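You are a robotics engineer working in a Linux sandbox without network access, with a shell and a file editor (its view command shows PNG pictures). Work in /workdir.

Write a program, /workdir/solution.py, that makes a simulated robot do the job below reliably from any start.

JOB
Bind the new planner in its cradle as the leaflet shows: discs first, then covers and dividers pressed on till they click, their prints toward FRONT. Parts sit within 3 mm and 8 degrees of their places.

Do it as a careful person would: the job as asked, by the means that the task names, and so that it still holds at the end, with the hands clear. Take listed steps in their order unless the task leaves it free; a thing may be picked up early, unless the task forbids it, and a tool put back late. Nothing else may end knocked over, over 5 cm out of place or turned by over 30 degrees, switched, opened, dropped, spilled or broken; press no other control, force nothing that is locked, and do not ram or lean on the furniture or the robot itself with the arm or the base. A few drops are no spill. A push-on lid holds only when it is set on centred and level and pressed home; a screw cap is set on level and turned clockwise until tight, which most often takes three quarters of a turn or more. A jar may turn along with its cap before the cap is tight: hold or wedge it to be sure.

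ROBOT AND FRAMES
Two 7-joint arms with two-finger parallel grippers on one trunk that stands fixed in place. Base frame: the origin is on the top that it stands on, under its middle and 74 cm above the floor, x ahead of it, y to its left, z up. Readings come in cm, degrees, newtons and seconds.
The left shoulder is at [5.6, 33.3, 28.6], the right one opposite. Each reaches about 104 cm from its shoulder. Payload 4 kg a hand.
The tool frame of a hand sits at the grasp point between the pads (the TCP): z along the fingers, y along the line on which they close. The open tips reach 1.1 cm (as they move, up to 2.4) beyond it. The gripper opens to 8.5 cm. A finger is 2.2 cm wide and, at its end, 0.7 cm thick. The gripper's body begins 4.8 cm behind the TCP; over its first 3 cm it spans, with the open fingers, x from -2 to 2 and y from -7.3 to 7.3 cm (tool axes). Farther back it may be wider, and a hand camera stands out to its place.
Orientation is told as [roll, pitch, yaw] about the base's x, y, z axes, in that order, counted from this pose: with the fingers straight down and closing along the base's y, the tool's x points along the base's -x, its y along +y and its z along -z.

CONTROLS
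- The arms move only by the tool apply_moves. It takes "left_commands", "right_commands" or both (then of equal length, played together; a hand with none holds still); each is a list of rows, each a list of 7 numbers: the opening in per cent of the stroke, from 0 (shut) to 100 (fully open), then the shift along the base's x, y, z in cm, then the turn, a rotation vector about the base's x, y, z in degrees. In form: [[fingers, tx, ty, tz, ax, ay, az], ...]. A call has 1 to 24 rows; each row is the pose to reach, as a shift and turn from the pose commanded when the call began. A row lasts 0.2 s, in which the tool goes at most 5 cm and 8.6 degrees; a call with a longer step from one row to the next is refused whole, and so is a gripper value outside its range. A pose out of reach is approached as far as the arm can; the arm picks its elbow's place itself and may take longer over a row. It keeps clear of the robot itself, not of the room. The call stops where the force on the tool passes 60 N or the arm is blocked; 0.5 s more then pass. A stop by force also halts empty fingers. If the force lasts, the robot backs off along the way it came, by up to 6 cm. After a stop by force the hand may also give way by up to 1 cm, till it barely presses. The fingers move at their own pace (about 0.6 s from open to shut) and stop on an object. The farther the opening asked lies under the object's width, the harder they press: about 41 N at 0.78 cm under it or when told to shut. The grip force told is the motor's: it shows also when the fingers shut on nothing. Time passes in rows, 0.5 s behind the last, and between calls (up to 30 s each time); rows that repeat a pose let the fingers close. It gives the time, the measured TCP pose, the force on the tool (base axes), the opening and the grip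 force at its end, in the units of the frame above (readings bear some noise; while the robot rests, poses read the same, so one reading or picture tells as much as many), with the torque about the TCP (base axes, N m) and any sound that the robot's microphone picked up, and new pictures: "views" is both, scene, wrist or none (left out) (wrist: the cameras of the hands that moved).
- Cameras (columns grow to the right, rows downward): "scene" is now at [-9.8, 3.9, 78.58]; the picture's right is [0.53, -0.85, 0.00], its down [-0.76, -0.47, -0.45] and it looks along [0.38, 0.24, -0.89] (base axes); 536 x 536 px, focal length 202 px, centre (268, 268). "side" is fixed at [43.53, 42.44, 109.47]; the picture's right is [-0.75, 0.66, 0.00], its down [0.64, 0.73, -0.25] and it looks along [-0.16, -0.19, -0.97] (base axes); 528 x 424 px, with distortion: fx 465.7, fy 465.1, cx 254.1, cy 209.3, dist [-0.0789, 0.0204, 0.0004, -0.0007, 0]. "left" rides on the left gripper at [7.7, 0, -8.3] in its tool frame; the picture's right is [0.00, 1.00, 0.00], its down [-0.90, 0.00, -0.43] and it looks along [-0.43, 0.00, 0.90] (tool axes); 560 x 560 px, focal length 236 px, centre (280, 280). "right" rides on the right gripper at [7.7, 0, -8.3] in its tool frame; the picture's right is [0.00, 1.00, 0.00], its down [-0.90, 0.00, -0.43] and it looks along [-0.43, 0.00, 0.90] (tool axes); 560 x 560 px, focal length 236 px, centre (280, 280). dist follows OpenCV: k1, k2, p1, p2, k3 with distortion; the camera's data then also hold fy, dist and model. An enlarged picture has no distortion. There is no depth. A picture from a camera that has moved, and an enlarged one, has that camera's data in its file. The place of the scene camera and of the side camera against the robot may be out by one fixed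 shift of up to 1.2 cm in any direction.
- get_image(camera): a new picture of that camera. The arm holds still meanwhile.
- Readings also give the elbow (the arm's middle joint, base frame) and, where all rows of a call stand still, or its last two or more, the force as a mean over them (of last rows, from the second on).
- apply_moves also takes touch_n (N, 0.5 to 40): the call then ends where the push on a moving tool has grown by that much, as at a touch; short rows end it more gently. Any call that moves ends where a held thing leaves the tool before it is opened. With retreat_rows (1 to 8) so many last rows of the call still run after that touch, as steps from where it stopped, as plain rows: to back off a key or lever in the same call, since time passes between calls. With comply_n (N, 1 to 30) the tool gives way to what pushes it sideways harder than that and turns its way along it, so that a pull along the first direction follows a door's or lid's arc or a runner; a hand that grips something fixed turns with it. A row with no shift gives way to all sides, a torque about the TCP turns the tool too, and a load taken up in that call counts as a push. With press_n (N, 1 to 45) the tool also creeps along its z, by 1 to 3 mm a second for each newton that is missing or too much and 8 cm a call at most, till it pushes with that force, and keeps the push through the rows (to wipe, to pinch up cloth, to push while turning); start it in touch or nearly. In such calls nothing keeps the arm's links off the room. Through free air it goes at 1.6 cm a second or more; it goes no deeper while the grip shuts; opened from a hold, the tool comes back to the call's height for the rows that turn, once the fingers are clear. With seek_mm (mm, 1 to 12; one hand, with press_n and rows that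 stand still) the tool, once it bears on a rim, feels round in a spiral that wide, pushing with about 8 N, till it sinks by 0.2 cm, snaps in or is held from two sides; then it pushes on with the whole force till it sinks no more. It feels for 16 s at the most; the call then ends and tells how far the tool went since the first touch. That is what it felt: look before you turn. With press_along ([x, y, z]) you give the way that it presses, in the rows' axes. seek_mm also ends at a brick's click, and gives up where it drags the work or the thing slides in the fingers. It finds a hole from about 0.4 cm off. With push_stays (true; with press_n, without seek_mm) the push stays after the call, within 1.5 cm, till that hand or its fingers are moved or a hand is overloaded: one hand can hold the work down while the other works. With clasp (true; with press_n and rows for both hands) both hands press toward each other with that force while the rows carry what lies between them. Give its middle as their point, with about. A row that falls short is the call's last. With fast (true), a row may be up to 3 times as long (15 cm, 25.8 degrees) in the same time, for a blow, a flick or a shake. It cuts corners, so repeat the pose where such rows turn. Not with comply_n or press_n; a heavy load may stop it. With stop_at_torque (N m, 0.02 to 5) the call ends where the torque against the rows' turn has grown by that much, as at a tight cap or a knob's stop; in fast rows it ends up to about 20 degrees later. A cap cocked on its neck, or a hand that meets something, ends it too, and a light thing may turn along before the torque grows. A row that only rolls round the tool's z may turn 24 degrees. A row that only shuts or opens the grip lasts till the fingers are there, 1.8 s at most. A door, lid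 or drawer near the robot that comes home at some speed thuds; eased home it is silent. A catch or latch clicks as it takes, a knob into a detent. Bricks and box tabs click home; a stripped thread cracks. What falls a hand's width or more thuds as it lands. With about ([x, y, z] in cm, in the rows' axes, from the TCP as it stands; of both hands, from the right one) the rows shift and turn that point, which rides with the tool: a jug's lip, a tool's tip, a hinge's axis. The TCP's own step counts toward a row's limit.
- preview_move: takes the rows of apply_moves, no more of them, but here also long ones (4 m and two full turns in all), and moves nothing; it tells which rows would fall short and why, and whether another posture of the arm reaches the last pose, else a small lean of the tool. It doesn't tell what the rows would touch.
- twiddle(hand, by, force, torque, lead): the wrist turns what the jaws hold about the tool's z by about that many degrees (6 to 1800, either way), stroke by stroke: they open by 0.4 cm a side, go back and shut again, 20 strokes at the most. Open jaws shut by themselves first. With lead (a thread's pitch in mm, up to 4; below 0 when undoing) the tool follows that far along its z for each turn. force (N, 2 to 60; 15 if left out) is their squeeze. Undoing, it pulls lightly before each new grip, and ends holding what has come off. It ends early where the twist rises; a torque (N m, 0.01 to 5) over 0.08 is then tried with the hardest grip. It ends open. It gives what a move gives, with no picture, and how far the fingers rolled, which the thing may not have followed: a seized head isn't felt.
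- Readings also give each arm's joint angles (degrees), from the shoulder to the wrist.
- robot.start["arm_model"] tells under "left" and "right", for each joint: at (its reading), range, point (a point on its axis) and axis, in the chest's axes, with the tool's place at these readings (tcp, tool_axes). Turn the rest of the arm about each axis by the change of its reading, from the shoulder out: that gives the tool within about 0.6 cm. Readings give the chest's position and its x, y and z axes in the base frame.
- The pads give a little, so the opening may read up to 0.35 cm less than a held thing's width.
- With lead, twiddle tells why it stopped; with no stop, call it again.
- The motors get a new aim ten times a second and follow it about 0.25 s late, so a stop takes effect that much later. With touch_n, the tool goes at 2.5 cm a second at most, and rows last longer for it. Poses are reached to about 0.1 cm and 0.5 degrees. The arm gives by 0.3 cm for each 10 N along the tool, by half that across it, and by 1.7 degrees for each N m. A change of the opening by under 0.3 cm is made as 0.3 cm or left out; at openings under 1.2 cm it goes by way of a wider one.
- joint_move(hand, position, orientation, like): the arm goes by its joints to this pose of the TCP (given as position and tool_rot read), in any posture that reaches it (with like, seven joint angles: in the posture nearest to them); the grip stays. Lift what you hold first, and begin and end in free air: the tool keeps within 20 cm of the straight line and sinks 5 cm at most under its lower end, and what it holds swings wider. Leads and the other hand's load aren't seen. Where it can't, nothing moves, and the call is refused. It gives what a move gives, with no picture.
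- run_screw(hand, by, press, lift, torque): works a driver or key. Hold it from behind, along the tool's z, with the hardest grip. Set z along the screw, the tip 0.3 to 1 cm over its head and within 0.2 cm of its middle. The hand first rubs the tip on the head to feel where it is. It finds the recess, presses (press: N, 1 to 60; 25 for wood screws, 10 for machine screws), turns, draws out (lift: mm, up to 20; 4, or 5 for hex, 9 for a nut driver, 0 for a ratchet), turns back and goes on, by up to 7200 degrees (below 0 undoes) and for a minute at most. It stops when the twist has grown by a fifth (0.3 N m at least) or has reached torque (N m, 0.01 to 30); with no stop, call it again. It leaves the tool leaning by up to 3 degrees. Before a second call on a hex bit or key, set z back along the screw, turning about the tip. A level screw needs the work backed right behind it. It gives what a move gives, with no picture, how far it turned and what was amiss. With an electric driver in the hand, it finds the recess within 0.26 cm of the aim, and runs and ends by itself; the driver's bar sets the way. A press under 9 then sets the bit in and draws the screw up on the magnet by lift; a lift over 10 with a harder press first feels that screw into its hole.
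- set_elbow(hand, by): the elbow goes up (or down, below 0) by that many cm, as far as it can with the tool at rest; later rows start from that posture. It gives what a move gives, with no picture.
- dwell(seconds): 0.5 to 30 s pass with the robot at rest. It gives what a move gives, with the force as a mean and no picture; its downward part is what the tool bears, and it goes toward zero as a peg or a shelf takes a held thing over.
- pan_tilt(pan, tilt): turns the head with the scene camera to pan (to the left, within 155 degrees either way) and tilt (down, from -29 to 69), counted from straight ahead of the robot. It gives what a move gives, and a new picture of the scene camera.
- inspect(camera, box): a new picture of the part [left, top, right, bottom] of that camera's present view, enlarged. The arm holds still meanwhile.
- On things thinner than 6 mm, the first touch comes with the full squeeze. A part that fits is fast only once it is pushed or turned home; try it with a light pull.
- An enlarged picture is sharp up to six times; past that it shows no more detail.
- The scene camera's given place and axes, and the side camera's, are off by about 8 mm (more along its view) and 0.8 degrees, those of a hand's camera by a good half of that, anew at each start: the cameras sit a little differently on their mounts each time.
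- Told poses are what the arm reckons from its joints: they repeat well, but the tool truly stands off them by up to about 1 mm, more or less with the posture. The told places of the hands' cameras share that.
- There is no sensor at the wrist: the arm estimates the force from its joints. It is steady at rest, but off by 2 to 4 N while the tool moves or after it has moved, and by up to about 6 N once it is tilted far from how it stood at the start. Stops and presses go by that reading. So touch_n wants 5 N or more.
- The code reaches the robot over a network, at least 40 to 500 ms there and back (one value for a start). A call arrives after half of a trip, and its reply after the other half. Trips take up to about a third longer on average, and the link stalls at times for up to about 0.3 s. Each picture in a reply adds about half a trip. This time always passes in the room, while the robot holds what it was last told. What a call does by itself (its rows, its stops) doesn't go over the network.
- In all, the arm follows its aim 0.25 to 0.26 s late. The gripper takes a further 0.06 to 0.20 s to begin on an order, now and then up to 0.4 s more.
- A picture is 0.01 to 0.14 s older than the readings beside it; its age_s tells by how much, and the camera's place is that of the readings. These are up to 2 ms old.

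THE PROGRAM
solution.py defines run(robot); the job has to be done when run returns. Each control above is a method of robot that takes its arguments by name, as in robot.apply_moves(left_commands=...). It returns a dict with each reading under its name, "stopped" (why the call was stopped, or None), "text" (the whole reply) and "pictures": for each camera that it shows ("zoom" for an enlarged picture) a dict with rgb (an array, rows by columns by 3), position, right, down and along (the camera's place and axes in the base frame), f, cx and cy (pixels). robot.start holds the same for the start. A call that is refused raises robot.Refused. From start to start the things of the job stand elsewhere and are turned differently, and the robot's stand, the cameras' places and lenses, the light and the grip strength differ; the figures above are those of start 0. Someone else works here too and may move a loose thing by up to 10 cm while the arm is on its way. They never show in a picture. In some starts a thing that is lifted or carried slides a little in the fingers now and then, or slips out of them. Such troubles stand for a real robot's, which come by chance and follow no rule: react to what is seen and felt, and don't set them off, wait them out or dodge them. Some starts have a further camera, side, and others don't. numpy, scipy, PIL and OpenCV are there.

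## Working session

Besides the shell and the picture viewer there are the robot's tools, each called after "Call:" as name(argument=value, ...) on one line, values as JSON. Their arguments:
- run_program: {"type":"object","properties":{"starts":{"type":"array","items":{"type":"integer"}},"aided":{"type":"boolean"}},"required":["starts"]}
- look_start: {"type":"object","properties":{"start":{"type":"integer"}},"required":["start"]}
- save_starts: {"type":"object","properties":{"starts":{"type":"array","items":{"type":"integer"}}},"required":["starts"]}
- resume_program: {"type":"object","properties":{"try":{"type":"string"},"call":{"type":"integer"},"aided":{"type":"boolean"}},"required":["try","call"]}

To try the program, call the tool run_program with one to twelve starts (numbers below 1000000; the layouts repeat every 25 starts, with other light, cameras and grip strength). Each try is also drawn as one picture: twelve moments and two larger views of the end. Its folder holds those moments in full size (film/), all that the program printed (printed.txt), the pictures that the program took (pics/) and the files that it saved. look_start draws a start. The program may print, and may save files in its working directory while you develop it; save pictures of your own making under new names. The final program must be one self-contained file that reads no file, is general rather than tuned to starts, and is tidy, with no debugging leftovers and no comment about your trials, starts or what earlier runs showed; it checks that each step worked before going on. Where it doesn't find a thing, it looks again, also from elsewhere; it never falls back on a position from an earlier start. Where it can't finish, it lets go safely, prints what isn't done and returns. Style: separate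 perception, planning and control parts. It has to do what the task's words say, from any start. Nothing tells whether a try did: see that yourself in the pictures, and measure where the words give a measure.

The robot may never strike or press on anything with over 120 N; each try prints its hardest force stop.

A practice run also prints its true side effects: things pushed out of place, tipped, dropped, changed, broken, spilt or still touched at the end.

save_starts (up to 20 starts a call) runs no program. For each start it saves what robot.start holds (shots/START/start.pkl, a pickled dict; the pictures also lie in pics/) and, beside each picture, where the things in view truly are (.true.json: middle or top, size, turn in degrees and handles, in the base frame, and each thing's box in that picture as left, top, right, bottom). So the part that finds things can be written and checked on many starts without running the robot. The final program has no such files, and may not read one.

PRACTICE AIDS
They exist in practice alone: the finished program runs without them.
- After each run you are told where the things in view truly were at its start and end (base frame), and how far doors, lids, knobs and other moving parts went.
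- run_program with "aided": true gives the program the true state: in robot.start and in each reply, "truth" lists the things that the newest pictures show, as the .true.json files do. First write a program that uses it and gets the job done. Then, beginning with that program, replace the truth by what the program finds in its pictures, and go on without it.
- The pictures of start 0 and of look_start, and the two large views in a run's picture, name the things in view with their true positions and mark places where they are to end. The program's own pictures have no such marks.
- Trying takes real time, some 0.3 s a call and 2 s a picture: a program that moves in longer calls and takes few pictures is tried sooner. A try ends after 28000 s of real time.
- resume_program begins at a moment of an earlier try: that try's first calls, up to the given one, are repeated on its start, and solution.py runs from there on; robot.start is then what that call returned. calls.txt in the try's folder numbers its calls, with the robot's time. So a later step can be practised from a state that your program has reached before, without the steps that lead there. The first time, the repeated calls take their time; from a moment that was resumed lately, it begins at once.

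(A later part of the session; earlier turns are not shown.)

```bash
cd /workdir && cat src/c_percep.py
```

```text
# ======================================================================================
# Perception
# ======================================================================================

class View:
    """A hand camera's picture, corrected for how the camera sits on its mount and for its white."""

    def __init__(self, picture, mount=Pose(), white=1.0):
        axes = np.array([picture["right"], picture["down"], picture["along"]], float).T
        self.told = Pose(picture["position"], Rotation.from_matrix(axes).as_matrix())
        self.pose = self.told @ mount
        self.rgb = (picture["rgb"] / white).astype(np.float32)
        self.size = np.array(self.rgb.shape[1::-1])
        self.f = picture["f"]
        self.centre = np.array([picture["cx"], picture["cy"]]) - 0.5

    def project(self, points, pose=None):
        local = (pose or self.pose).inverse(points)
        return self.centre + self.f * local[..., :2] / np.maximum(local[..., 2:], 0.1)

    def shows(self, points):
        """Whether points lie in the picture, and short of the part that the fingers fill."""
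        local, pixels = self.pose.inverse(points), self.project(points)
        inside = np.all((pixels > 3) & (pixels < self.size - 4), -1)
        return inside & (local[..., 2] > 2) & (local[..., 1] < 0.1 * local[..., 2])

    def point_at(self, pixel, height):
        """The point at the given height that a pixel shows."""
        ray = self.pose.R @ np.append(pixel - self.centre, self.f)
        return self.pose.p + ray * (height - self.pose.p[2]) / min(ray[2], -1)

    def colours(self, points):
        return sample(self.rgb, self.project(points))


def sample(image, pixels):
    flat = pixels.reshape(-1, pixels.shape[-2], 2).astype(np.float32)
    values = cv2.remap(image, flat[..., 0], flat[..., 1], cv2.INTER_LINEAR, borderMode=cv2.BORDER_REPLICATE)
    return values.reshape(pixels.shape[:-1] + image.shape[2:])


def tint(rgb):
    """The logarithms of red over green and of green over blue, which shade hardly changes."""
    return -np.diff(np.log(rgb + 6), axis=-1)


def lightness(rgb):
    return np.log(rgb.mean(-1) + 6)


QUALITIES = {"light": lightness, "red": lambda rgb: tint(rgb)[..., 0],
             "wooden": lambda rgb: np.minimum(tint(rgb).sum(-1), 0.35)}


def hidden(eye, points, boxes):
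    """Whether one of the boxes lies between the eye and each point."""
    walls = np.reshape(boxes, (1, -1, 3, 2)) + np.array([0.02, -0.02])
    rays = eye - points + 1e-9
    crossings = (walls - points[:, None, :, None]) / rays[:, None, :, None]
    enter, leave = crossings.min(-1).max(-1), crossings.max(-1).min(-1)
    return ((leave > enter) & (leave > 0) & (enter < 1)).any(1)


def visible(view, fixture, pose):
    """The pieces of a fixture's edges that the view shows, in the fixture's frame."""
    pieces, eye = cut(fixture.edges), pose.inverse(view.pose.p)
    keep = view.shows(pose(pieces)).all(1)
    for share in (0.2, 0.8):
        keep &= ~hidden(eye, share * pieces[:, 0] + (1 - share) * pieces[:, 1], fixture.boxes)
    return pieces[keep]


def find_edges(image, pieces, reach):
    """For each drawn piece: a point on the clearest edge beside it, the normal, and the contrast."""
    middles, spans = pieces.mean(1), pieces[:, 1] - pieces[:, 0]
    normals = unit(spans) @ [[0, 1], [-1, 0]]
    offsets = np.arange(-reach - 2, reach + 2.1, 0.5)
    along = np.linspace(-0.4, 0.4, 9)[:, None, None] * spans[:, None, None]
    across = offsets[:, None] * normals[:, None, None]
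    profiles = np.atleast_3d(sample(image, middles[:, None, None] + along + across).mean(1))
    slopes = length(profiles[:, 4:] + profiles[:, 3:-1] - profiles[:, 1:-3] - profiles[:, :-4]) / 3
    before, here, after, offsets = slopes[:, :-2], slopes[:, 1:-1], slopes[:, 2:], offsets[3:-3]
    peaks = here * ((here > before) & (here >= after))
    best = np.arange(len(pieces)), (np.sqrt(peaks) * np.exp(-(offsets / reach) ** 2)).argmax(1)
    fine = (after - before)[best] / np.maximum((2 * here - before - after)[best], 1e-6)
    return middles + (offsets[best[1]] + np.clip(fine, -1, 1) / 4)[:, None] * normals, normals, peaks[best]


def edge_share(image, pieces):
    """The share of the drawn pieces that lie on an edge of the image."""
    if len(pieces) < 5:
        return 0.0
    marks, _, contrast = find_edges(image, pieces, 3)
    return np.mean(np.exp(-(length(marks - pieces.mean(1)) / 1.5) ** 2) * (contrast > 1.8))


def fit_edges(images, sketch, spread, reaches, start=None):
    """Finds the unknowns at which a model's edges lie on those of the images.

    sketch(unknowns) draws the model's pieces for each image, and spread tells how far from zero
    each unknown is likely to be. Returns the unknowns and the share of pieces that lie on an edge.
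    """
    spread = np.array(spread, float)
    unknowns = np.zeros(len(spread)) if start is None else np.array(start, float)
    if min(map(len, sketch(unknowns))) < 8:
        return unknowns, 0.0

    def misses(values):
        return ((np.concatenate(sketch(values)).mean(1) - marks) * normals).sum(1)

    for reach in reaches:
        found = [find_edges(image, pieces, reach) for image, pieces in zip(images, sketch(unknowns))]
        marks, normals, contrast = map(np.concatenate, zip(*found))
        miss, step = misses(unknowns), np.zeros(len(spread))
        slopes = np.stack([misses(unknowns + d) - miss for d in np.diag(spread / 1000)], 1) * 1000
        for scale in reach / np.array([1, 2, 4, 5, 6]):
            weights = np.clip((contrast - 1) / 4, 0, 1) / (1 + ((miss + slopes @ step) / scale) ** 2) ** 2
            step = -np.linalg.solve(slopes.T @ (slopes * weights[:, None]) + np.eye(len(spread)),
                                    slopes.T @ (weights * miss) + unknowns / spread)
        unknowns = unknowns + step * spread
    return unknowns, np.mean([edge_share(image, pieces) for image, pieces in zip(images, sketch(unknowns))])


def best_fit(images, sketch, spread, reaches, starts):
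    return max((fit_edges(images, sketch, spread, reaches, start) for start in starts), key=lambda fit: fit[1])


def search_table(view, marks, taken):
    """The place on the table that best shows the marks, at least a hand's span from those taken; and its score."""
    cell, half = 0.3, 52
    ground = np.stack(np.meshgrid(np.arange(0, 54, cell), view.pose.p[1] + np.arange(-66, 66, cell), 0,
                                  indexing="ij"), -1)[:, :, 0]
    allowed = view.shows(ground)
    for point in taken:
        allowed &= length(ground - point) > 14
    layers = []
    for quality, outlines in marks:
        pieces = cut(outlines)
        level = ground + pieces[0, 0, 2] * Z
        plan = QUALITIES[quality](cv2.GaussianBlur(view.colours(level), (0, 0), 0.5))
        rise = np.stack(np.gradient(plan), -1) * view.shows(level)[..., None]
        layers.append((cv2.GaussianBlur(rise / (length(rise)[..., None] + 0.04), (0, 0), 0.6), pieces))
    best = (None, -1.0)
    for heading in range(-44, 46, 2):
        score = 0
        for rise, pieces in layers:
            turned = on_table(0, 0, heading)(pieces)[..., :2]
            kernel = np.zeros((2 * half + 1, 2 * half + 1, 2), np.float32)
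            inward = unit(turned[:, 1] - turned[:, 0]) @ [[0, 1], [-1, 0]]
            np.add.at(kernel, tuple(np.round(turned.mean(1) / cell + half).astype(int).T), inward)
            score += sum(cv2.filter2D(rise[..., k], -1, kernel[..., k], borderType=cv2.BORDER_CONSTANT)
                         for k in (0, 1))
        score = score * allowed / sum(len(pieces) for _, pieces in layers)
        if score.max() > best[1]:
            best = on_table(*ground.reshape(-1, 3)[score.argmax(), :2], heading), score.max()
    return best


def spot(views, fixture, taken=()):
    """A fixture's rough pose by the view that shows it best, or None."""
    pose, score = max((search_table(view, fixture.marks, taken) for view in views), key=lambda found: found[1])
    return pose if score > 0.3 else None


def fit_fixture(view, fixture, pose):
    """A fixture's exact pose, or None if it isn't near the given one."""
    pieces = visible(view, fixture, pose)
    shifts = np.linspace(-1.6, 1.6, 5)
    shift, _ = best_fit([view.rgb], lambda six: [view.project((pose @ nudge(six))(pieces))],
                        (2, 2, 0.1, 0.1, 0.1, 4), (8, 8, 5, 3, 3), lattice(shifts, shifts, 0, 0, 0, 0))
    lengthwise = abs(pieces[:, 1, 1] - pieces[:, 0, 1]) > 0.01
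    shares = [edge_share(view.rgb, view.project((pose @ nudge(shift))(pieces[way])))
              for way in (lengthwise, ~lengthwise)]
    return pose @ on_table(*shift[[0, 1, 5]]) if min(shares) > 0.45 else None


def refit(view, fixture, pose):
    """A fixture's pose as the arm reckons it in its present posture, or None if it has been moved."""
    pieces = visible(view, fixture, pose)
    shift, share = fit_edges([view.rgb], lambda six: [view.project((pose @ nudge(six))(pieces))],
                             (0.3, 0.3, 0.1, 0.1, 0.1, 0.6), (8, 6, 4, 3, 3))
    return pose @ on_table(*shift[[0, 1, 5]]) if share > 0.6 and nudge(shift).is_near(Pose(), 0.6, 1) else None


def measure_white(view, cradle):
    """The colour that the camera gives to the white cradle."""
    points = np.vstack([lattice(2.85, np.linspace(-8, 8, 30), 2.7), lattice(1.67, (-9, 9), np.linspace(4, 7, 8))])
    colours = view.colours(cradle(points))
    colours = colours[colours.max(1) <= max(245, np.percentile(colours.max(1), 30))] + 1
    return np.median(colours / colours.mean(1, keepdims=True), 0)


def register(view, fixture, pose):
    """Corrects the view's camera pose by a fixture that it shows. Returns whether that worked."""
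    pieces = pose(visible(view, fixture, pose))
    shifts = np.linspace(-1.2, 1.2, 5)
    shift, share = best_fit([view.rgb], lambda six: [view.project(pieces, view.pose @ nudge(six))],
                            (0.7, 0.7, 0.7, 0.6, 0.6, 0.6), (10, 8, 5, 4, 3, 3), lattice(shifts, shifts, 0, 0, 0, 0))
    view.pose = view.pose @ nudge(shift)
    return share > 0.6


def calibrate(views, cradle, finger_view):
    """The cradle's exact pose and the camera's mount, or None.

    The views, registered to the cradle, differ by a roll of the hand and so tell the tool's axis.
    The view of the open fingers tells the rest.
    """
    seen = [visible(view, EMPTY_CRADLE, cradle) for view in views]

    def sketch(unknowns):
        pose, mount = cradle @ nudge(unknowns[:6]), nudge(unknowns[6:12])
        return ([view.project(pose(pieces), view.told @ mount) for view, pieces in zip(views, seen)]
                + [finger_view.project(pad_outlines(*unknowns[12:] + (4.27, 1.05, 0.15)), CAMERA @ mount)])

    spread = np.array([2, 2, 0.1, 0.2, 0.2, 4, 0.5, 0.5, 0.8, 0.6, 0.6, 0.6, 0.05, 0.05, 0.05])
    registered = np.concatenate([view.project(cradle(pieces)) for view, pieces in zip(views, seen)])
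    start = least_squares(lambda unknowns: np.append(0.1 * (np.concatenate(sketch(unknowns)[:-1]) - registered),
                                                     unknowns / spread), 0 * spread).x
    unknowns, share = fit_edges([view.rgb for view in views + [finger_view]], sketch, spread, (10, 8, 5, 3, 3), start)
    return (cradle @ on_table(*unknowns[[0, 1, 5]]), nudge(unknowns[6:12])) if share > 0.6 else None


def disc_masks(rgb):
    """Which of the colours are those of a gold disc, and which those of a red one."""
    redness, yellowness = np.moveaxis(tint(rgb), -1, 0)
    return {"gold": (yellowness > 0.48) & (redness < 0.4) & (redness > 0), "red": redness > 0.6}


def read_discs(view, pose, centres):
    """The colour of the disc that stands at each of a fixture's places, or None where none does."""
    angles = np.radians(np.linspace(-30, 70, 21))
    rim = (DISC_RADIUS - 0.2) * np.stack([np.sin(angles), 0 * angles, np.cos(angles)], 1)
    colours = []
    for centre in centres:
        masks = disc_masks(view.colours(pose(centre + rim + lattice(0, (-0.2, 0, 0.2), 0)[:, None])))
        share, colour = max((mask.mean(1).max(), colour) for colour, mask in masks.items())
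        colours.append(colour if share > 0.55 else None)
    return colours


def disc_contour(view, pose):
    """The pieces of a disc's contour in the view. The pose's z is the disc's axis."""
    angles = np.linspace(0, 2 * np.pi, 37)
    radial = np.stack([np.cos(angles), np.sin(angles), 0 * angles], 1)
    rim = (DISC_RADIUS - DISC_FILLET) * radial
    outward = unit(np.cross(np.cross(Z, radial), pose.inverse(view.pose.p) - rim))
    outward *= np.sign(pose.inverse(view.pose.p)[2])
    points = rim + (DISC_THICKNESS / 2 - DISC_FILLET) * np.tanh(8 * outward) * Z + DISC_FILLET * outward
    pixels = view.project(pose(points))
    return np.stack([pixels[:-1], pixels[1:]], 1)


def spot_strays(view, known):
    """The colour and pixel of each patch that may be a disc, largest first. known: the corners of other things."""
    free = np.ones(view.rgb.shape[:2], np.uint8)
    for corners in known:
        cv2.fillConvexPoly(free, cv2.convexHull(view.project(corners).astype(np.int32)), 0)
    patches = []
    for colour, mask in disc_masks(cv2.GaussianBlur(view.rgb, (0, 0), 1)).items():
        _, _, stats, pixels = cv2.connectedComponentsWithStats(mask * free)
        for area, pixel in zip(stats[1:, cv2.CC_STAT_AREA], pixels[1:]):
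            point = view.point_at(pixel, 0)
            area = area * (view.pose.inverse(point)[2] / view.f) ** 2
            if 1.5 < area < 45 and 3 < point[0] < 45 and view.shows(point):
                patches.append((area, colour, pixel))
    return [patch[1:] for patch in sorted(patches, key=lambda patch: -patch[0])]


def fit_stray(views, colour, points):
    """The pose of a disc that lies or leans anyhow near one of the points, with z along its axis; or None."""
    masks = [cv2.GaussianBlur(100 * disc_masks(view.rgb)[colour].astype(np.float32), (0, 0), 3) for view in views]
    face = np.array([turn(angle * Z) @ X * radius for angle in range(0, 360, 15) for radius in (1.2, 2.0)])
    tilts = [np.eye(3)] + [turn(angle * Z) @ turn(tilt * Y) for angle in range(0, 360, 90) for tilt in (35, 75)]
    spread, fits = (1, 1, 1, 25, 25), []
    for guess in (Pose(point, axes) for point in points for axes in tilts):
        def sketch(five):
            return [disc_contour(view, guess @ nudge([*five, 0])) for view in views]

        rough, _ = fit_edges(masks, sketch, spread, (40, 30, 20, 12, 8))
        exact, share = fit_edges([view.rgb for view in views], sketch, spread, (6, 4, 3), rough)
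        pose = guess @ nudge([*exact, 0])
        fits.append((pose, share * np.mean([disc_masks(view.colours(pose(face)))[colour] for view in views])))
    pose, score = max(fits, key=lambda fit: fit[1])
    return pose if score > 0.25 else None


def fit_held_disc(view, expected):
    """The pose of a disc that is held across its diameter, on which it may have tipped."""
    shift, share = best_fit([view.rgb], lambda five: [disc_contour(view, expected @ nudge([*five, 0]))],
                            (0.3, 0.05, 0.3, 2, 12), (12, 8, 5, 3, 3), lattice(0, 0, (-0.3, 0, 0.3), 0, (-12, 0, 12)))
    return expected @ nudge([*shift, 0]) if share > 0.6 else expected


def read_berths(view, rack):
    """The x of each sheet's berth in the full rack, by the strips of their faces that show."""
    looks = []
    for x in BERTHS:
        colours = view.colours(rack(lattice(x + np.linspace(0.5, 1.1, 4), np.linspace(-7, 7, 40), 11.5)))
        looks.append([*np.median(tint(colours), 0), np.median(lightness(colours)), 5 * tint(colours)[:, 0].std()])
    expected = np.array([[*sheet.tint, sheet.lightness, sheet.patterned] for sheet in SHEETS])
    _, order = linear_sum_assignment(expected @ np.transpose(looks), maximize=True)
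    return dict(zip(SHEETS, BERTHS[order]))


def face_look(view, pose):
    """The prevailing tint on the face of a sheet at about this pose, and how much it varies."""
    tints = tint(view.colours(pose(lattice(0, np.linspace(-7, 7, 30), np.linspace(3, 9, 15)))))
    return np.median(tints, 0), tints[:, 0].std()


def name_sheet(view, pose):
    """The sheet whose print the view shows at about this pose."""
    face_tint, variation = face_look(view, pose)
    return min(SHEETS, key=lambda sheet: length(face_tint - sheet.tint) + 0.4 * (sheet.patterned != (variation > 0.18)))


def fit_sheet(view, sheet, pose, cradle):
    """The pose of a sheet that has shifted and turned in its own plane from the given one, or None."""
    pieces = cut(sheet_outline(sheet))
    obstacles = POSTS + [(-DISC_RADIUS, DISC_RADIUS, -8, 8, 0, 5.6)]
    pieces = pieces[view.shows(pose(pieces)).all(1)
                    & ~hidden(cradle.inverse(view.pose.p), (cradle.inverse @ pose)(pieces.mean(1)), obstacles)]
    # At the end nearest to the camera, the edges of the sheets behind crowd that of this one.
    plain = pieces[pieces[..., 1].mean(1) * np.sign(pose.inverse(view.pose.p)[1]) < sheet.half_length - 0.01]

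    def moved(unknowns):
        return pose @ Pose((0, unknowns[0], unknowns[1] + 6), turn(unknowns[2] * X)) @ Pose(-6 * Z)

    likeness = 100 * np.exp(-(length(tint(view.rgb) - face_look(view, pose)[0]) / 0.25) ** 2)
    rough, _ = best_fit([cv2.GaussianBlur(likeness, (0, 0), 1.5)], lambda three: [view.project(moved(three)(pieces))],
                        (1, 1, 6), (14, 10, 6, 4), lattice((-0.8, 0, 0.8), (-1.2, -0.4, 0.4), (-7, 0, 7)))
    exact, share = fit_edges([view.rgb], lambda three: [view.project(moved(three)(plain))], (1, 1, 6), (4, 3, 3), rough)
    return moved(exact) if share > 0.5 else None
```

```bash
cd /workdir && cat src/d_plan.py src/e_control.py
```

```text
# ======================================================================================
# Planning
# ======================================================================================

DOWN = np.diag([1.0, -1.0, -1.0])  # fingers down, closing along y, with the camera in front
UPPER_ARM, FOREARM, WRIST_SETBACK = 42.1, 31.4, 31.0
ROLLS, PRESS_LEAN = range(-24, 25, 3), 9
DISC_LIFT, SHEET_LIFT, STRAY_APPROACH = 5.3, 19.0, 3.0
CLEAR_HEIGHT = 26.0  # of the empty hand, over all that stands on the table
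HOVER_HEIGHT = POST_TOP + 2.5  # of a sheet's lower edge, while it is measured
RELEASE_HEIGHT = POST_TOP - 1.0  # of a sheet's lower edge, when both its corners are in their grooves


def leaning(angle):
    """The hand leant to the front, with the fingers pointing down and back."""
    return turn(angle * Y) @ DOWN


def fingertips_at(point, axes):
    return Pose(point - TIP_REACH * axes[:, 2], axes)


def survey_poses(shoulder):
    """Places from which a hand overlooks its side of the table."""
    return [Pose((shoulder[0] + x, shoulder[1] * spread, z), DOWN)
            for x, spread, z in ((24, 1, 40), (26, 0.7, 32), (26, 1.5, 42))]


def parking_pose(shoulder):
    return Pose((shoulder[0] + 39, shoulder[1] * 1.35, 38), DOWN)


# Places to look from, each in the frame of what is looked at.
CALIBRATION_POSES = [Pose((4, 0, 21), turn(angle * Z) @ DOWN) for angle in (90, -90, 0)]
LOOKOUTS = {CRADLE.name: Pose((6, 0, 13), leaning(30)), BOARD.name: Pose((5, 8, 22), leaning(15)),
            RACK.name: Pose((8, 0, 36), leaning(10))}


def stray_lookouts(cradle, shoulder):
    return [cradle @ Pose((10, y, 26), leaning(10)) for y in (-15, 0, -30)] + survey_poses(shoulder)


def watching_pose(cradle, shoulder):
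    """Where the free hand watches the sheets from: in front of the cradle, toward its own side."""
    side = np.sign(cradle.inverse(shoulder)[1])
    return cradle @ on_table(0, 0, 35 * side) @ Pose((25, 0, 23.5), leaning(55))


def waiting_pose(cradle, shoulder):
    """Where the free hand waits, clear of the working arm."""
    return watching_pose(cradle, shoulder) + (4, 30 * np.sign(shoulder[1]), 3)


def posture_for(pose, shoulder):
    """The joint angles for a pose with the elbow straight over the line from shoulder to wrist."""
    wrist = pose(-WRIST_SETBACK * Z) - shoulder
    bend = np.arccos(np.clip((wrist @ wrist - UPPER_ARM ** 2 - FOREARM ** 2) / (2 * UPPER_ARM * FOREARM), -1, 1))
    lift = (np.arctan2(length(wrist[:2]), wrist[2])
            - np.arctan2(FOREARM * np.sin(bend), UPPER_ARM + FOREARM * np.cos(bend)))
    bearing, lift, bend = np.degrees([np.arctan2(wrist[1], wrist[0]), lift, bend])
    forearm = turn(bearing * Z) @ turn((lift + bend) * Y)
    twist, flex, roll = Rotation.from_matrix(forearm.T @ pose.R @ turn(180 * Z)).as_euler("ZYZ", degrees=True)
    mirror = -np.sign(shoulder[1])
    return np.array([mirror * bearing, lift, 0, bend, -mirror * twist, flex, -mirror * roll])


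def elbow_room(pose, shoulder):
    """How far a pose is from folding the arm against itself."""
    local = pose.inverse(shoulder)
    return min(length(local + WRIST_SETBACK * Z) - 24.5, 2 * (length(local[:2]) - 11.2))


def in_reach(pose, shoulder):
    _, _, _, bend, _, flex, _ = posture_for(pose, shoulder)
    return elbow_room(pose, shoulder) > 0.5 and bend > 15 and flex < 118


def clearance(points, obstacles):
    """How far the points keep from the table and the obstacles, which are pairs of a pose and its boxes."""
    gaps = [points[:, 2].min()]
    for pose, boxes in obstacles:
        walls, local = np.reshape(boxes, (-1, 3, 2)), pose.inverse(points)[:, None]
        gaps.append(np.maximum(walls[..., 0] - local, local - walls[..., 1]).max(-1).min(initial=np.inf))
    return min(gaps)


def disc_box(centre):
    return tuple(np.ravel([(value - half, value + half) for value, half in zip(centre, (2.3, 0.5, 2.3))]))


def next_disc(in_slots, on_board, cradle, board, blocked):
    """The holder to take from and the slot to fill, or None if the board has no disc that is wanted."""
    for holder in np.argsort(length(board(HOLDERS) - cradle(30 * X))):
        for slot in (0, 6, 1, 5, 2, 4, 3):
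            if in_slots[slot] is None and on_board[holder] == DISC_COLOURS[slot] and (holder, slot) not in blocked:
                return holder, slot
    return None


def disc_plan(slot):
    """The grasp in the disc's frame, and where the disc is let go in the cradle's.

    Beside a post there is no room for a finger: such a disc is held by its front and let roll in.
    """
    axes = leaning(30)
    if slot in (0, len(SLOTS) - 1):
        return fingertips_at(0.8 * X + FINGER_HALF_WIDTH * axes[:, 0], axes), Pose(SLOTS[slot] + (1.0, 0, 1.1))
    return fingertips_at(-0.5 * axes[:, 2], axes), Pose(SLOTS[slot] + (-0.1, 0, 0.15))


def disc_route(disc, cradle, slot):
    """A disc's way from where it stands to the front of its slot, round the posts."""
    height = HOLDERS[0, 2] + DISC_LIFT
    return [disc + DISC_LIFT * Z, cradle @ Pose((7.5, np.clip(cradle.inverse(disc.p)[1], -15, 15), height)),
            cradle @ Pose((7.5, SLOTS[slot, 1], height))]


def in_holder(board, holder):
    """The pose of a disc in a holder, with its z pointing along its axis away from the cradle and its x up."""
    return board @ Pose(HOLDERS[holder], np.transpose([Z, -X, -Y]))


def stray_grasp(disc, holder, obstacles, shoulder):
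    """How to grip a stray disc across its diameter so that it can be stood in the holder, or None.

    Returns the disc's pose, turned about its axis as in the holder, and the tool's pose in that frame.
    """
    plans = []
    for lean, depth in product((30, 45, 60, 75, 90), (0, 0.35, 0.8)):
        axes = leaning(lean)
        grasp = Pose(-axes @ (FINGER_HALF_WIDTH - 0.3 - depth, 0, WIDE_TIP_REACH - 0.12 - depth), axes)
        if not in_reach(holder @ grasp, shoulder):
            continue
        for flip, angle in product((0, 180), range(0, 360, 10)):
            pose = disc @ Pose(R=turn(flip * X) @ turn(angle * Z))
            pick, start = pose @ grasp, pose @ grasp @ Pose(-STRAY_APPROACH * Z)
            pads = clearance(np.vstack([pick(WIDE_PADS), start(WIDE_PADS)]), obstacles)
            if pads > -0.05 and in_reach(pick, shoulder) and in_reach(start + 8 * Z, shoulder):
                body = clearance(np.vstack([pick(HAND_BODY), start(HAND_BODY)]), obstacles)
                if body > 0.2:
                    plans.append((min(body, 2) + 4 * min(pads, 0.3) + depth - 0.3 * pick.R[0, 2], pose, grasp))
    return max(plans, key=lambda plan: plan[0])[1:] if plans else None


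def groove_pose(cradle, sheet, height):
    return cradle @ Pose((GROOVES[SHEETS.index(sheet)], 0, height))


def sheet_route(berth, cradle):
    """A sheet's way from where it stands, round those that are bound, to the front of the cradle."""
    x, y, _ = cradle.inverse(berth.p)
    height = STAND_FLOOR + SHEET_LIFT
    return [berth + SHEET_LIFT * Z, cradle @ Pose((max(x, 4), 0.85 * y, height)), cradle @ Pose((4, 0, height))]


def over_sheet(y, z, roll):
    """A tool pose in a sheet's frame, rolled in its plane, with the lower corner of the fingertips at z."""
    drop = FINGER_HALF_WIDTH * abs(np.sin(np.radians(roll)))
    return fingertips_at((0, y, z + drop), turn(roll * X) @ turn(90 * Z) @ DOWN)


def roomiest(poses, places, shoulder):
    """Of tool poses in a sheet's frame, the most central and upright that leaves the arm room at its places."""
    def merit(pose):
        room = min(elbow_room(place @ pose, shoulder) for place in places)
        return min(room, 2.0) - 0.06 * abs(pose(TIP_REACH * Z)[1]) - 1.2 * abs(pose.R[1, 2])
    return max(poses, key=merit)


def sheet_grasp(sheet, places, shoulder):
    spots = np.arange(-5, 6) if sheet.tab is None else sheet.tab + np.array([-1, 0, 1])
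    return roomiest([over_sheet(y, sheet.height - grip_depth(sheet), roll) for y, roll in product(spots, ROLLS)],
                    places, shoulder)


def sheet_press(sheet, y, seat, shoulder):
    """The tool pose, leant a little to the front, that puts a corner of the shut fingertips on a sheet's top."""
    lean = Pose(sheet.height * Z, turn(PRESS_LEAN * Y)) @ Pose(-sheet.height * Z)
    poses = [lean @ over_sheet(y + FINGER_HALF_WIDTH * np.sign(roll), sheet.height, roll) for roll in ROLLS if roll]
    return seat @ roomiest(poses, [seat + -1.5 * Z], shoulder)


def press_spots(sheet):
    """Where to press a sheet: as near its middle as the top can be reached, then to either side."""
    if sheet.tab:
        inner = np.sign(sheet.tab) * (abs(sheet.tab) - TAB_HALF_LENGTH + 0.8)
        return [inner] * 5
    return [0, 0, 3.5, -1, 0] if sheet.tab is None else [0, 0, 1.2, -1.2, 0]


def grip_depth(sheet):
    """The deepest grip at which the fingers stay over the sheets that are already bound."""
    cover_top = SHEETS[0].seat + SHEETS[0].height
    return 2.0 if sheet is SHEETS[0] else RELEASE_HEIGHT + sheet.height - cover_top - 0.3


# ======================================================================================
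# Control
# ======================================================================================

ZERO_AXES = np.diag([-1.0, 1.0, -1.0])  # the tool's axes at a roll, pitch and yaw of zero
ROWS_IN_A_CALL = 24


class Trouble(Exception):
    """The job can't go on."""


class Mishap(Exception):
    """A step has gone wrong and may be tried again."""


class Blocked(Mishap):
    """Something is in the way."""


class Link:
    """The calls to the robot, with its newest readings and the sounds that it has heard."""

    def __init__(self, robot):
        self.robot, self.readings, self.sounds = robot, dict(robot.start), []

    def call(self, control, **arguments):
        reply = getattr(self.robot, control)(**arguments)
        self.readings.update(reply)
        if reply.get("heard"):
            self.sounds.append(str(reply["heard"]))
        return reply

    def heard_click(self):
        return any("snap" in sound or "click" in sound for sound in self.sounds)


def interpolate(start, goals, step):
    """The poses, a row apart, from the start through the goals.

    The last row is short, since the arm lands exactly only after a short one.
    """
    for goal in goals:
        shift, spin = goal.p - start.p, turn_vector(goal.R @ start.R.T)
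        count = int(max(length(shift) / step, length(spin) / 8)) + 1
        shares = list(np.arange(1, count + 1) / count)
        if goal is goals[-1] and length(shift) / count > 0.8:
            shares.insert(-1, 1 - 0.4 / length(shift))
        yield from (Pose(start.p + shift * share, turn(spin * share) @ start.R) for share in shares)
        start = goal


class Arm:
    """One arm with its gripper and camera."""

    def __init__(self, link, side):
        self.link, self.side = link, side
        chest = Pose(link.readings["chest position"], np.transpose(link.readings["chest axes"]))
        joints = chest(link.readings["arm_model"][side]["point"])
        self.shoulder = np.array([*joints[0, :2], joints[1, 2]])
        self.opening = 100
        self.mount, self.white = Pose(), 1.0
        self.seen_at, self.offsets = None, []
        self.frame = self.look()

    @property
    def reading(self):
        angles = self.link.readings[self.side + "_tool_rot"]
        return Pose(self.link.readings[self.side + "_position"],
                    Rotation.from_euler("xyz", angles, degrees=True).as_matrix() @ ZERO_AXES)

    @property
    def pose(self):
        """The tool's pose: by its camera's place, or after a move by its reading, which is offset from that."""
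        offset = nudge(np.median(self.offsets, 0))
        return self.seen_at or Pose(self.reading.p + offset.p, offset.R @ self.reading.R)

    @property
    def gap(self):
        return self.link.readings[self.side + "_finger_gap"]

    @property
    def holds(self):
        return self.opening == 0 and self.gap > 0.1

    def look(self, points=None):
        """A new view, enlarged to the points if some are given."""
        if points is None:
            picture = self.link.call("get_image", camera=self.side)["pictures"][self.side]
        else:
            pixels = self.frame.project(points, self.pose @ CAMERA @ self.mount)
            side = int(min(np.ptp(pixels, axis=0).max() + 24, *self.frame.size))
            corner = np.clip((pixels.min(0) + pixels.max(0) - side) / 2, 0, self.frame.size - side).astype(int)
            box = np.append(corner, corner + side).tolist()
            picture = self.link.call("inspect", camera=self.side, box=box)["pictures"]["zoom"]
        view = View(picture, self.mount, self.white)
        tool = self.seen_at = view.told @ CAMERA.inverse
        self.offsets.append([*(tool.p - self.reading.p), *turn_vector(tool.R @ self.reading.R.T)])
        return view

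    def drive(self, control, **arguments):
        """Calls a control that moves the arm. Returns why it was stopped, or None."""
        self.seen_at = None
        return self.link.call(control, **arguments)["stopped"]

    def move(self, *goals, opening=None, step=4.5, touch=None):
        """Goes straight through the goals. With touch (N) it may end early; returns whether it did."""
        self.opening = self.opening if opening is None else opening
        options = {"touch_n": touch} if touch else {}
        way = [self.pose, *interpolate(self.pose, goals, step)]
        for first in range(0, len(way) - 1, ROWS_IN_A_CALL):
            start, *poses = way[first:first + ROWS_IN_A_CALL + 1]
            rows = [[self.opening, *(pose.p - start.p).tolist(), *turn_vector(pose.R @ start.R.T).tolist()]
                    for pose in poses]
            stopped = self.drive("apply_moves", **{self.side + "_commands": rows}, **options)
            if stopped and "left the tool" in stopped:
                raise Mishap("it slipped out of the fingers")
            if stopped and touch:
                return True
            if stopped or not self.pose.is_near(poses[-1], 2.5, 15):
                raise Trouble(f"the {self.side} arm fell short ({stopped or 'out of reach'})")
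        return False

    def swing(self, goal):
        """Goes through free air by the joints, into a good posture."""
        angles = Rotation.from_matrix(goal.R @ ZERO_AXES).as_euler("xyz", degrees=True)
        try:
            self.drive("joint_move", hand=self.side, position=goal.p.tolist(), orientation=angles.tolist(),
                       like=posture_for(goal, self.shoulder).tolist())
        except self.link.robot.Refused:
            pass
        if not self.pose.is_near(goal, 1, 3):
            self.move(goal)

    def go(self, goal):
        """Goes up, across and down to the goal; across by the joints, and high, where that takes a large turn."""
        straight = self.pose.is_near(goal, np.inf, 60)
        self.rise(goal.p[2] if straight else max(goal.p[2], CLEAR_HEIGHT))
        drop = self.pose.p[2] - goal.p[2]
        (self.move if straight else self.swing)(goal + drop * Z)
        if drop > 0.5:
            self.move(goal)

    def rise(self, height):
        """Goes up to at least this height."""
        climb = height - self.pose.p[2]
        if climb > 0.5:
            self.move(self.pose + climb * Z)

    def park(self):
        self.rise(CLEAR_HEIGHT)
        self.swing(parking_pose(self.shoulder))

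    def fingers(self, opening):
        self.opening = opening
        self.drive("apply_moves", **{self.side + "_commands": [[opening, 0, 0, 0, 0, 0, 0]] * 2})

    def check_hold(self, thickness):
        if not 0.5 * thickness < self.gap < thickness + 0.3:
            raise Mishap("the fingers don't hold it")
```

```bash
cd /workdir && cat src/f_job.py; cat dev/build.sh dev/ed.py dev/use.py dev/x3.py
```

```text
# ======================================================================================
# The job
# ======================================================================================

class Job:
    def __init__(self, robot):
        self.link = Link(robot)
        self.hand, self.watcher = Arm(self.link, "left"), Arm(self.link, "right")
        self.places = {}
        self.berths = {}
        self.way_back = []
        self.in_slots, self.on_board = [None] * len(SLOTS), [None] * len(HOLDERS)
        self.bound = []

    @property
    def cradle(self):
        return self.places[CRADLE.name]

    def do(self):
        self.get_ready()
        self.set_discs()
        self.bind_sheets()

    def undone(self):
        discs = [f"{colour} disc {slot + 1}" for slot, colour in enumerate(DISC_COLOURS)
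                 if self.in_slots[slot] != colour]
        return discs + [sheet.name for sheet in SHEETS if sheet not in self.bound]

    # ---- Finding things

    def get_ready(self):
        """Overlooks the table with both hands, and gives the work to the arm nearest to the cradle."""
        arms = [self.hand, self.watcher]
        for lookouts in zip(*(survey_poses(arm.shoulder) for arm in arms)):
            for arm, lookout in zip(arms, lookouts):
                arm.swing(lookout)
            cradle = spot([arm.look() for arm in arms], EMPTY_CRADLE)
            if cradle:
                self.hand, self.watcher = sorted(arms, key=lambda arm: length(arm.shoulder - cradle.p))
                self.watcher.park()
                if self.calibrate_on(cradle):
                    return
        raise Trouble("the cradle wasn't found")

    def calibrate_on(self, cradle):
        """Measures the cradle from all round, which also tells how the camera sits. Returns whether that worked."""
        hand, views = self.hand, []
        for pose in CALIBRATION_POSES:
            hand.swing(cradle @ pose)
            views.append(hand.look(cradle(CRADLE.corners)))
        fingers = hand.look(hand.pose(lattice((-1.5, 1.5), (-5.2, 5.2), (-2, 1.5))))
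        result = all(register(view, EMPTY_CRADLE, cradle) for view in views) and calibrate(views, cradle, fingers)
        if result:
            hand.white = measure_white(views[-1], cradle)
            self.places[CRADLE.name], hand.mount = result
        return bool(result)

    def guesses(self, fixture):
        """Rough poses of a fixture: where it was last seen, and then where it is spotted from above."""
        if fixture.name in self.places:
            yield self.places[fixture.name]
        for lookout in survey_poses(self.hand.shoulder):
            self.hand.rise(CLEAR_HEIGHT)
            self.hand.swing(lookout)
            self.hand.fingers(100)
            view = self.hand.look()
            taken = [pose.p for name, pose in self.places.items() if name != fixture.name]
            for _ in range(2):
                pose = spot([view], fixture, taken)
                if pose:
                    yield pose
                    taken.append(pose.p)

    def measure(self, fixture):
        """Goes to look at a fixture, wherever it is now. Returns its pose and the view."""
        for guess in self.guesses(fixture):
            self.hand.go(guess @ LOOKOUTS[fixture.name])
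            view = self.hand.look(guess(fixture.corners))
            pose = fit_fixture(view, fixture, guess)
            if pose:
                self.places[fixture.name] = pose
                return pose, view
        raise Trouble(f"the {fixture.name} wasn't found")

    def check(self, fixture):
        """Takes a last look at a fixture from where the hand is. Returns its pose."""
        pose = self.places[fixture.name]
        pose = refit(self.hand.look(pose(fixture.corners)), fixture, pose)
        if not pose:
            raise Mishap(f"the {fixture.name} isn't where it was")
        self.places[fixture.name] = pose
        return pose

    # ---- Taking and letting go

    def take(self, pick, lift, thickness):
        """Goes down to the pose and grips; the lift is what will bring the thing clear of its neighbours."""
        if self.hand.move(pick, step=0.5, touch=10):
            raise Blocked("something is in the fingers' way")
        self.way_back = [pick + lift * Z, pick]
        self.hand.fingers(0)
        self.hand.check_hold(thickness)

    def let_go(self):
        """Puts what the fingers hold back where it came from, and lifts the hand clear."""
        hand = self.hand
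        if self.way_back and hand.holds:
            above, pick = self.way_back
            with suppress(Mishap):
                hand.rise(above.p[2] + 2)
                hand.move(above + 2 * Z)
                hand.move(pick, step=0.5, touch=8)
        self.way_back = []
        hand.fingers(max(hand.opening, 20))
        hand.rise(CLEAR_HEIGHT)

    def finish(self):
        for step in (self.let_go, self.watcher.park, self.hand.park):
            with suppress(Trouble, Mishap, self.link.robot.Refused):
                step()

    # ---- The discs

    def set_discs(self):
        blocked = set()
        for _ in range(5 * len(SLOTS)):
            cradle, view = self.measure(CRADLE)
            self.in_slots = read_discs(view, cradle, SLOTS)
            if tuple(self.in_slots) == DISC_COLOURS:
                return
            board, view = self.measure(BOARD)
            self.on_board = read_discs(view, board, HOLDERS)
            choice = next_disc(self.in_slots, self.on_board, cradle, board, blocked)
            try:
                if choice:
                    self.set_disc(board, *choice)
                elif self.fetch_stray() or blocked:
                    blocked.clear()
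                else:
                    raise Trouble("a disc is missing")
            except Mishap as mishap:
                if choice and isinstance(mishap, Blocked):
                    blocked.add(choice)
                self.let_go()
        raise Trouble("a disc couldn't be set")

    def set_disc(self, board, holder, slot):
        hand = self.hand
        grasp, release = disc_plan(slot)
        hand.move(board @ Pose(HOLDERS[holder]) @ grasp + 4 * Z, opening=22)
        disc = self.check(BOARD) @ Pose(HOLDERS[holder])
        self.take(disc @ grasp, DISC_LIFT, DISC_THICKNESS)
        hand.move(*[pose @ grasp for pose in disc_route(disc, self.cradle, slot)])
        place = self.check(CRADLE) @ release @ grasp
        hand.move(place + 3 * Z)
        hand.check_hold(DISC_THICKNESS)
        if hand.move(place, step=0.5, touch=8) and hand.pose.p[2] > place.p[2] + 0.6:
            raise Blocked("something lies on the slot")
        hand.fingers(15)
        back = hand.pose @ Pose(-3 * Z)
        hand.move(back, back + 5 * Z, step=2.5)

    # ---- Discs that have slipped out of the fingers

    def placed_discs(self):
        """The boxes of the discs that stand where they should, with the pose of their fixture."""
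        return [(self.cradle, [disc_box(centre) for centre, colour, wanted in zip(SLOTS, self.in_slots, DISC_COLOURS)
                               if colour == wanted]),
                (self.places[BOARD.name], [disc_box(centre) for centre, colour in zip(HOLDERS, self.on_board) if colour])]

    def find_strays(self):
        """The pose of each disc that isn't where it should be."""
        hand = self.hand
        self.measure(RACK)
        known = [pose(lattice(*np.reshape(box, (3, 2)))) for pose, boxes in self.placed_discs() for box in boxes]
        known += [self.cradle(lattice((3, 4.5), (-3.3, 3.3), 1.26)), self.places[RACK.name](RACK.corners)]
        for lookout in stray_lookouts(self.cradle, hand.shoulder):
            hand.go(lookout)
            hand.fingers(100)
            overview = hand.look()
            for colour, pixel in spot_strays(overview, known)[:3]:
                points, views = [overview.point_at(pixel, height) for height in (0.3, 1.7, 3.2, 5)], []
                for y in (-5, 5):
                    hand.go(Pose(points[1] + (6, y, 17), leaning(20)))
                    views.append(hand.look(points[1] + lattice((-6, 6), (-6, 6), 0)))
                pose = fit_stray(views, colour, points)
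                if pose:
                    yield pose

    def fetch_stray(self):
        """Stands a stray disc in a free holder. Returns whether there was one that could be gripped."""
        hand = self.hand
        free = [holder for holder, colour in enumerate(self.on_board) if not colour]
        for disc in self.find_strays() if free else ():
            holder = min(free, key=lambda holder: HOLDERS[holder, 1])
            obstacles = self.placed_discs() + [
                (self.cradle, CRADLE_BODY), (self.places[BOARD.name], BOARD.boxes), (self.places[RACK.name], RACK.boxes),
                *((on_table(*arm.shoulder[:2], 0), ARM_BASE) for arm in (hand, self.watcher)), (Pose(), ARM_BASE)]
            plan = stray_grasp(disc, in_holder(self.places[BOARD.name], holder), obstacles, hand.shoulder)
            if plan:
                disc, grasp = plan
                hand.fingers(64)
                hand.go(disc @ grasp @ Pose(-STRAY_APPROACH * Z))
                hand.move(disc @ grasp, step=0.3, touch=8)
                hand.fingers(0)
                hand.move(hand.pose + 6 * Z, step=1.5)
                hand.check_hold(2 * DISC_RADIUS)
                self.stand_disc(grasp, holder)
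                return True
        return False

    def stand_disc(self, grasp, holder):
        """Stands a disc that is held across its diameter in the holder."""
        hand = self.hand
        hand.rise(14)
        hand.go(in_holder(self.places[BOARD.name], holder) @ grasp + 3 * Z)
        for offset in (0, 0.12, -0.12, 0.24, -0.24):
            hand.check_hold(2 * DISC_RADIUS)
            seat = in_holder(self.check(BOARD), holder) @ Pose(offset * Z)
            expected = hand.pose @ grasp.inverse
            grasp = fit_held_disc(hand.look(expected(lattice((-4, 4), (-4, 4), 0))), expected).inverse @ hand.pose
            hand.move(seat @ grasp + 1.8 * Z, seat @ grasp + 0.3 * Z, step=0.3, touch=6)
            if (hand.pose @ grasp.inverse).p[2] < seat.p[2] + 0.6:
                break
            hand.move(seat @ grasp + 3 * Z, step=1.5)
        hand.fingers(70)
        hand.move(hand.pose + 5 * Z, step=1.5)

    # ---- The covers and dividers

    def bind_sheets(self):
        self.hand.move(self.cradle @ Pose((8, 0, 34), DOWN))
        self.watcher.swing(waiting_pose(self.cradle, self.watcher.shoulder))
        for sheet in SHEETS:
            for _ in range(4):
                try:
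                    self.insert_sheet(sheet, self.take_sheet(sheet))
                    break
                except Mishap:
                    self.let_go()
                    self.measure(CRADLE)
            else:
                raise Trouble(f"the {sheet.name} couldn't be taken")
            self.press_sheet(sheet)
            self.bound.append(sheet)

    def take_sheet(self, sheet):
        hand = self.hand
        self.watcher.move(waiting_pose(self.cradle, self.watcher.shoulder))
        rack, view = self.measure(RACK)
        self.berths = self.berths or read_berths(view, rack)
        berth = Pose((self.berths[sheet], 0, STAND_FLOOR))
        grasp = sheet_grasp(sheet, [rack @ berth, groove_pose(self.cradle, sheet, RELEASE_HEIGHT)], hand.shoulder)
        hand.move(rack @ berth @ grasp + 4 * Z, opening=40)
        pick = self.check(RACK) @ berth @ grasp
        self.take(pick, SHEET_LIFT, SHEET_THICKNESS)
        hand.move(*[pose @ grasp for pose in sheet_route(pick @ grasp.inverse, self.cradle)])
        if hand.move(self.cradle @ Pose((4, 0, HOVER_HEIGHT)) @ grasp, step=0.5, touch=10):
            raise Blocked("something is under the sheet")
        hand.move(groove_pose(self.check(CRADLE), sheet, HOVER_HEIGHT) @ grasp, step=1.5)
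        return grasp

    def watch_sheet(self, sheet, expected):
        """The pose of a sheet over the cradle, as the free hand sees it."""
        lookout = watching_pose(self.cradle, self.watcher.shoulder)
        for shift in ((0, 0, 0), (3, 0, 2), (0, 0, -3)):
            if not self.watcher.pose.is_near(lookout + shift, 0.5, 2):
                self.watcher.move(lookout + shift)
            view = self.watcher.look(np.vstack([self.cradle(CRADLE.corners), expected(sheet_outline(sheet))[:, 0]]))
            if register(view, CRADLE, self.cradle):
                view.rgb /= measure_white(view, self.cradle)
                pose = fit_sheet(view, sheet, expected, self.cradle)
                if pose and name_sheet(view, pose) is sheet:
                    return pose
        raise Mishap(f"the {sheet.name} isn't seen over the cradle with its print toward FRONT")

    def measure_grasp(self, sheet, grasp):
        self.hand.check_hold(SHEET_THICKNESS)
        return self.watch_sheet(sheet, self.hand.pose @ grasp.inverse).inverse @ self.hand.pose

    def insert_sheet(self, sheet, grasp):
        hand = self.hand
        corners = lattice(0, (-sheet.half_length, sheet.half_length), 0)
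        self.link.sounds.clear()
        for offset in (0, 0.08, -0.08, 0, 0.16, -0.16):
            groove = groove_pose(self.check(CRADLE), sheet, 0) @ Pose(offset * X)
            grasp = self.measure_grasp(sheet, grasp)
            hand.move(*[groove @ grasp + height * Z for height in (POST_TOP + 0.8, RELEASE_HEIGHT)], step=0.35, touch=6)
            grasp = self.measure_grasp(sheet, grasp)
            heights = (hand.pose @ grasp.inverse)(corners)[:, 2]
            if heights.max() < POST_TOP - 0.6 and np.ptp(heights) < 0.5:
                hand.fingers(20)
                return
            hand.move(hand.pose + (HOVER_HEIGHT - heights.min()) * Z, step=1.5)
        raise Trouble(f"the {sheet.name} doesn't go into its grooves")

    def press_sheet(self, sheet):
        hand = self.hand
        seat = groove_pose(self.cradle, sheet, sheet.seat)
        hand.move(hand.pose + 2 * Z, hand.pose + (2, 0, 2.5))
        self.watch_sheet(sheet, seat)
        for y, force in zip(press_spots(sheet), (20, 30, 40, 40, 40)):
            press = sheet_press(sheet, y, seat, hand.shoulder)
            hand.move(press + 1.5 * Z, opening=0)
            hand.move(press + (-0.5 - 0.05 * force) * Z, step=0.3, touch=force)
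            hand.move(press + 1.5 * Z)
            if self.link.heard_click():
                break
        else:
            raise Trouble(f"the {sheet.name} didn't click")
        self.watch_sheet(sheet, seat)
        hand.move(press + (4, 0, 8))


def run(robot):
    job = Job(robot)
    try:
        job.do()
    except (Trouble, Mishap, robot.Refused) as reason:
        print(f"Stopped, since {reason}. Not done: {', '.join(job.undone())}.")
    job.finish()
#!/bin/bash
cd /workdir; if [ "$1" = final ]; then cat src/*.py > solution.py; else cat src/*.py dev/wrap.py $@ > solution.py; fi; python3 -m py_compile solution.py && wc -l solution.py
def sub(f,a,b):
    s=open(f).read(); assert a in s,(f,a); open(f,'w').write(s.replace(a,b))
def between(f,a,b,new):
    s=open(f).read(); i=s.index(a); j=s.index(b,i) if b else len(s); open(f,'w').write(s[:i]+new+s[j:])
A,B,C,D,E,F=['/workdir/src/'+n+'.py' for n in('a_head','b_parts','c_percep','d_plan','e_control','f_job')]; W='/workdir/dev/wrap.py'
import pickle, json, glob, sys, time, os
for _f in sorted(glob.glob('/workdir/src/*.py')): exec(compile(open(_f).read(),_f,'exec'))
sys.path.insert(0,'/workdir/dev')
from mont import montage
np.set_printoptions(suppress=True,linewidth=170,precision=2)
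def load(f): return pickle.load(open(f,'rb'))
def show(p): return None if p is None else (p.p[:2].round(2).tolist(),round(float(p.heading),1))
def draw(view,ends,k=2,col=(0,200,0),im=None):
    if im is None: im=cv2.resize(view.rgb[...,::-1].clip(0,255).astype(np.uint8),None,fx=k,fy=k,interpolation=cv2.INTER_CUBIC)
    for e in ends:
        if e.ndim==1: cv2.circle(im,tuple(np.round((e+.5)*k-.5).astype(int)),1,col,-1); continue
        m=e.mean(0); e=m+(e-m)*.6
        a,b=[tuple(np.round(((p+.5)*k-.5)*16).astype(int)) for p in e]
        cv2.line(im,a,b,col,1,cv2.LINE_AA,4)
    return im
SC=[]
def spy(name):
    f=globals()[name]
    def g(*a,**k):
        r=f(*a,**k); SC.append((name,r[1] if isinstance(r,tuple) else r)); return r
    globals()[name]=g
for _n in('search_table','fit_edges','best_fit','edge_share'): spy(_n)
def last(name,n=1): return np.round([v for k,v in SC if k==name][-n:],2)
import re
def rec(run,n,raw=False):
    d=load(f'runs/{run}/v{n:03d}.pkl'); v=View(d['pic']) if raw or not d['mount'] else View(d['pic'],Pose(*d['mount']),d['white'])
    v.cradle=Pose(*d['cradle']) if d['cradle'] else None; v.stands={k:Pose(*p) for k,p in d['stands'].items()}; v.truth=d['truth']; return v
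def shots(run):
    tool={}; out=[]
    for l in open(f'runs/{run}/log.txt'):
        m=re.match(r'(\d+) \w+ J? ([lr]) [\d.]+ (\[.*?\]) (\[.*?\])',l)
        if m: tool[m[2]]=Pose(eval(m[3]),Rotation.from_euler('xyz',eval(m[4]),degrees=True).as_matrix()@ZERO_AXES)
        m=re.match(r'(\d+) (inspect|get_image) (\w+) (\w+)',l)
        if m: out.append((int(m[1]),m[3][0],m[4],tool.get(m[3][0])))
    return out
# practice only: lets discs go on their way, to make strays
import zlib
_sd=Job.set_disc; _DR={'n':0}
def _drop(s,board,holder,slot):
    _DR['n']+=1
    if _DR['n'] not in DROPS: return _sd(s,board,holder,slot)
    rng=np.random.default_rng(zlib.crc32(str(s.link.robot.start['left_position']+s.link.robot.start['right_position']).encode())+_DR['n']+SEED)
    hand=s.hand; grasp,release=disc_plan(slot)
    hand.move(board@Pose(HOLDERS[holder])@grasp+4*Z,opening=22)
    disc=s.check(BOARD)@Pose(HOLDERS[holder]); s.take(disc@grasp,DISC_LIFT,DISC_THICKNESS)
    goals=[p@grasp for p in disc_route(disc,s.cradle,slot)]+[s.cradle@release@grasp+3*Z]
    way=list(interpolate(hand.pose,goals,4.5)); k=int(rng.integers(2,len(way)-1)); st=hand.pose
    rows=[[0 if i<k else 20,*(p.p-st.p).tolist(),*turn_vector(p.R@st.R.T).tolist()] for i,p in enumerate(way[:k+2])]
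    hand.drive('apply_moves',**{hand.side+'_commands':rows}); hand.opening=20
    raise Mishap(f'TEST DROP at {way[k].p}')
Job.set_disc=_drop
Job.bind_sheets=lambda s:None
DROPS=(1,3,5,6); SEED=0
```

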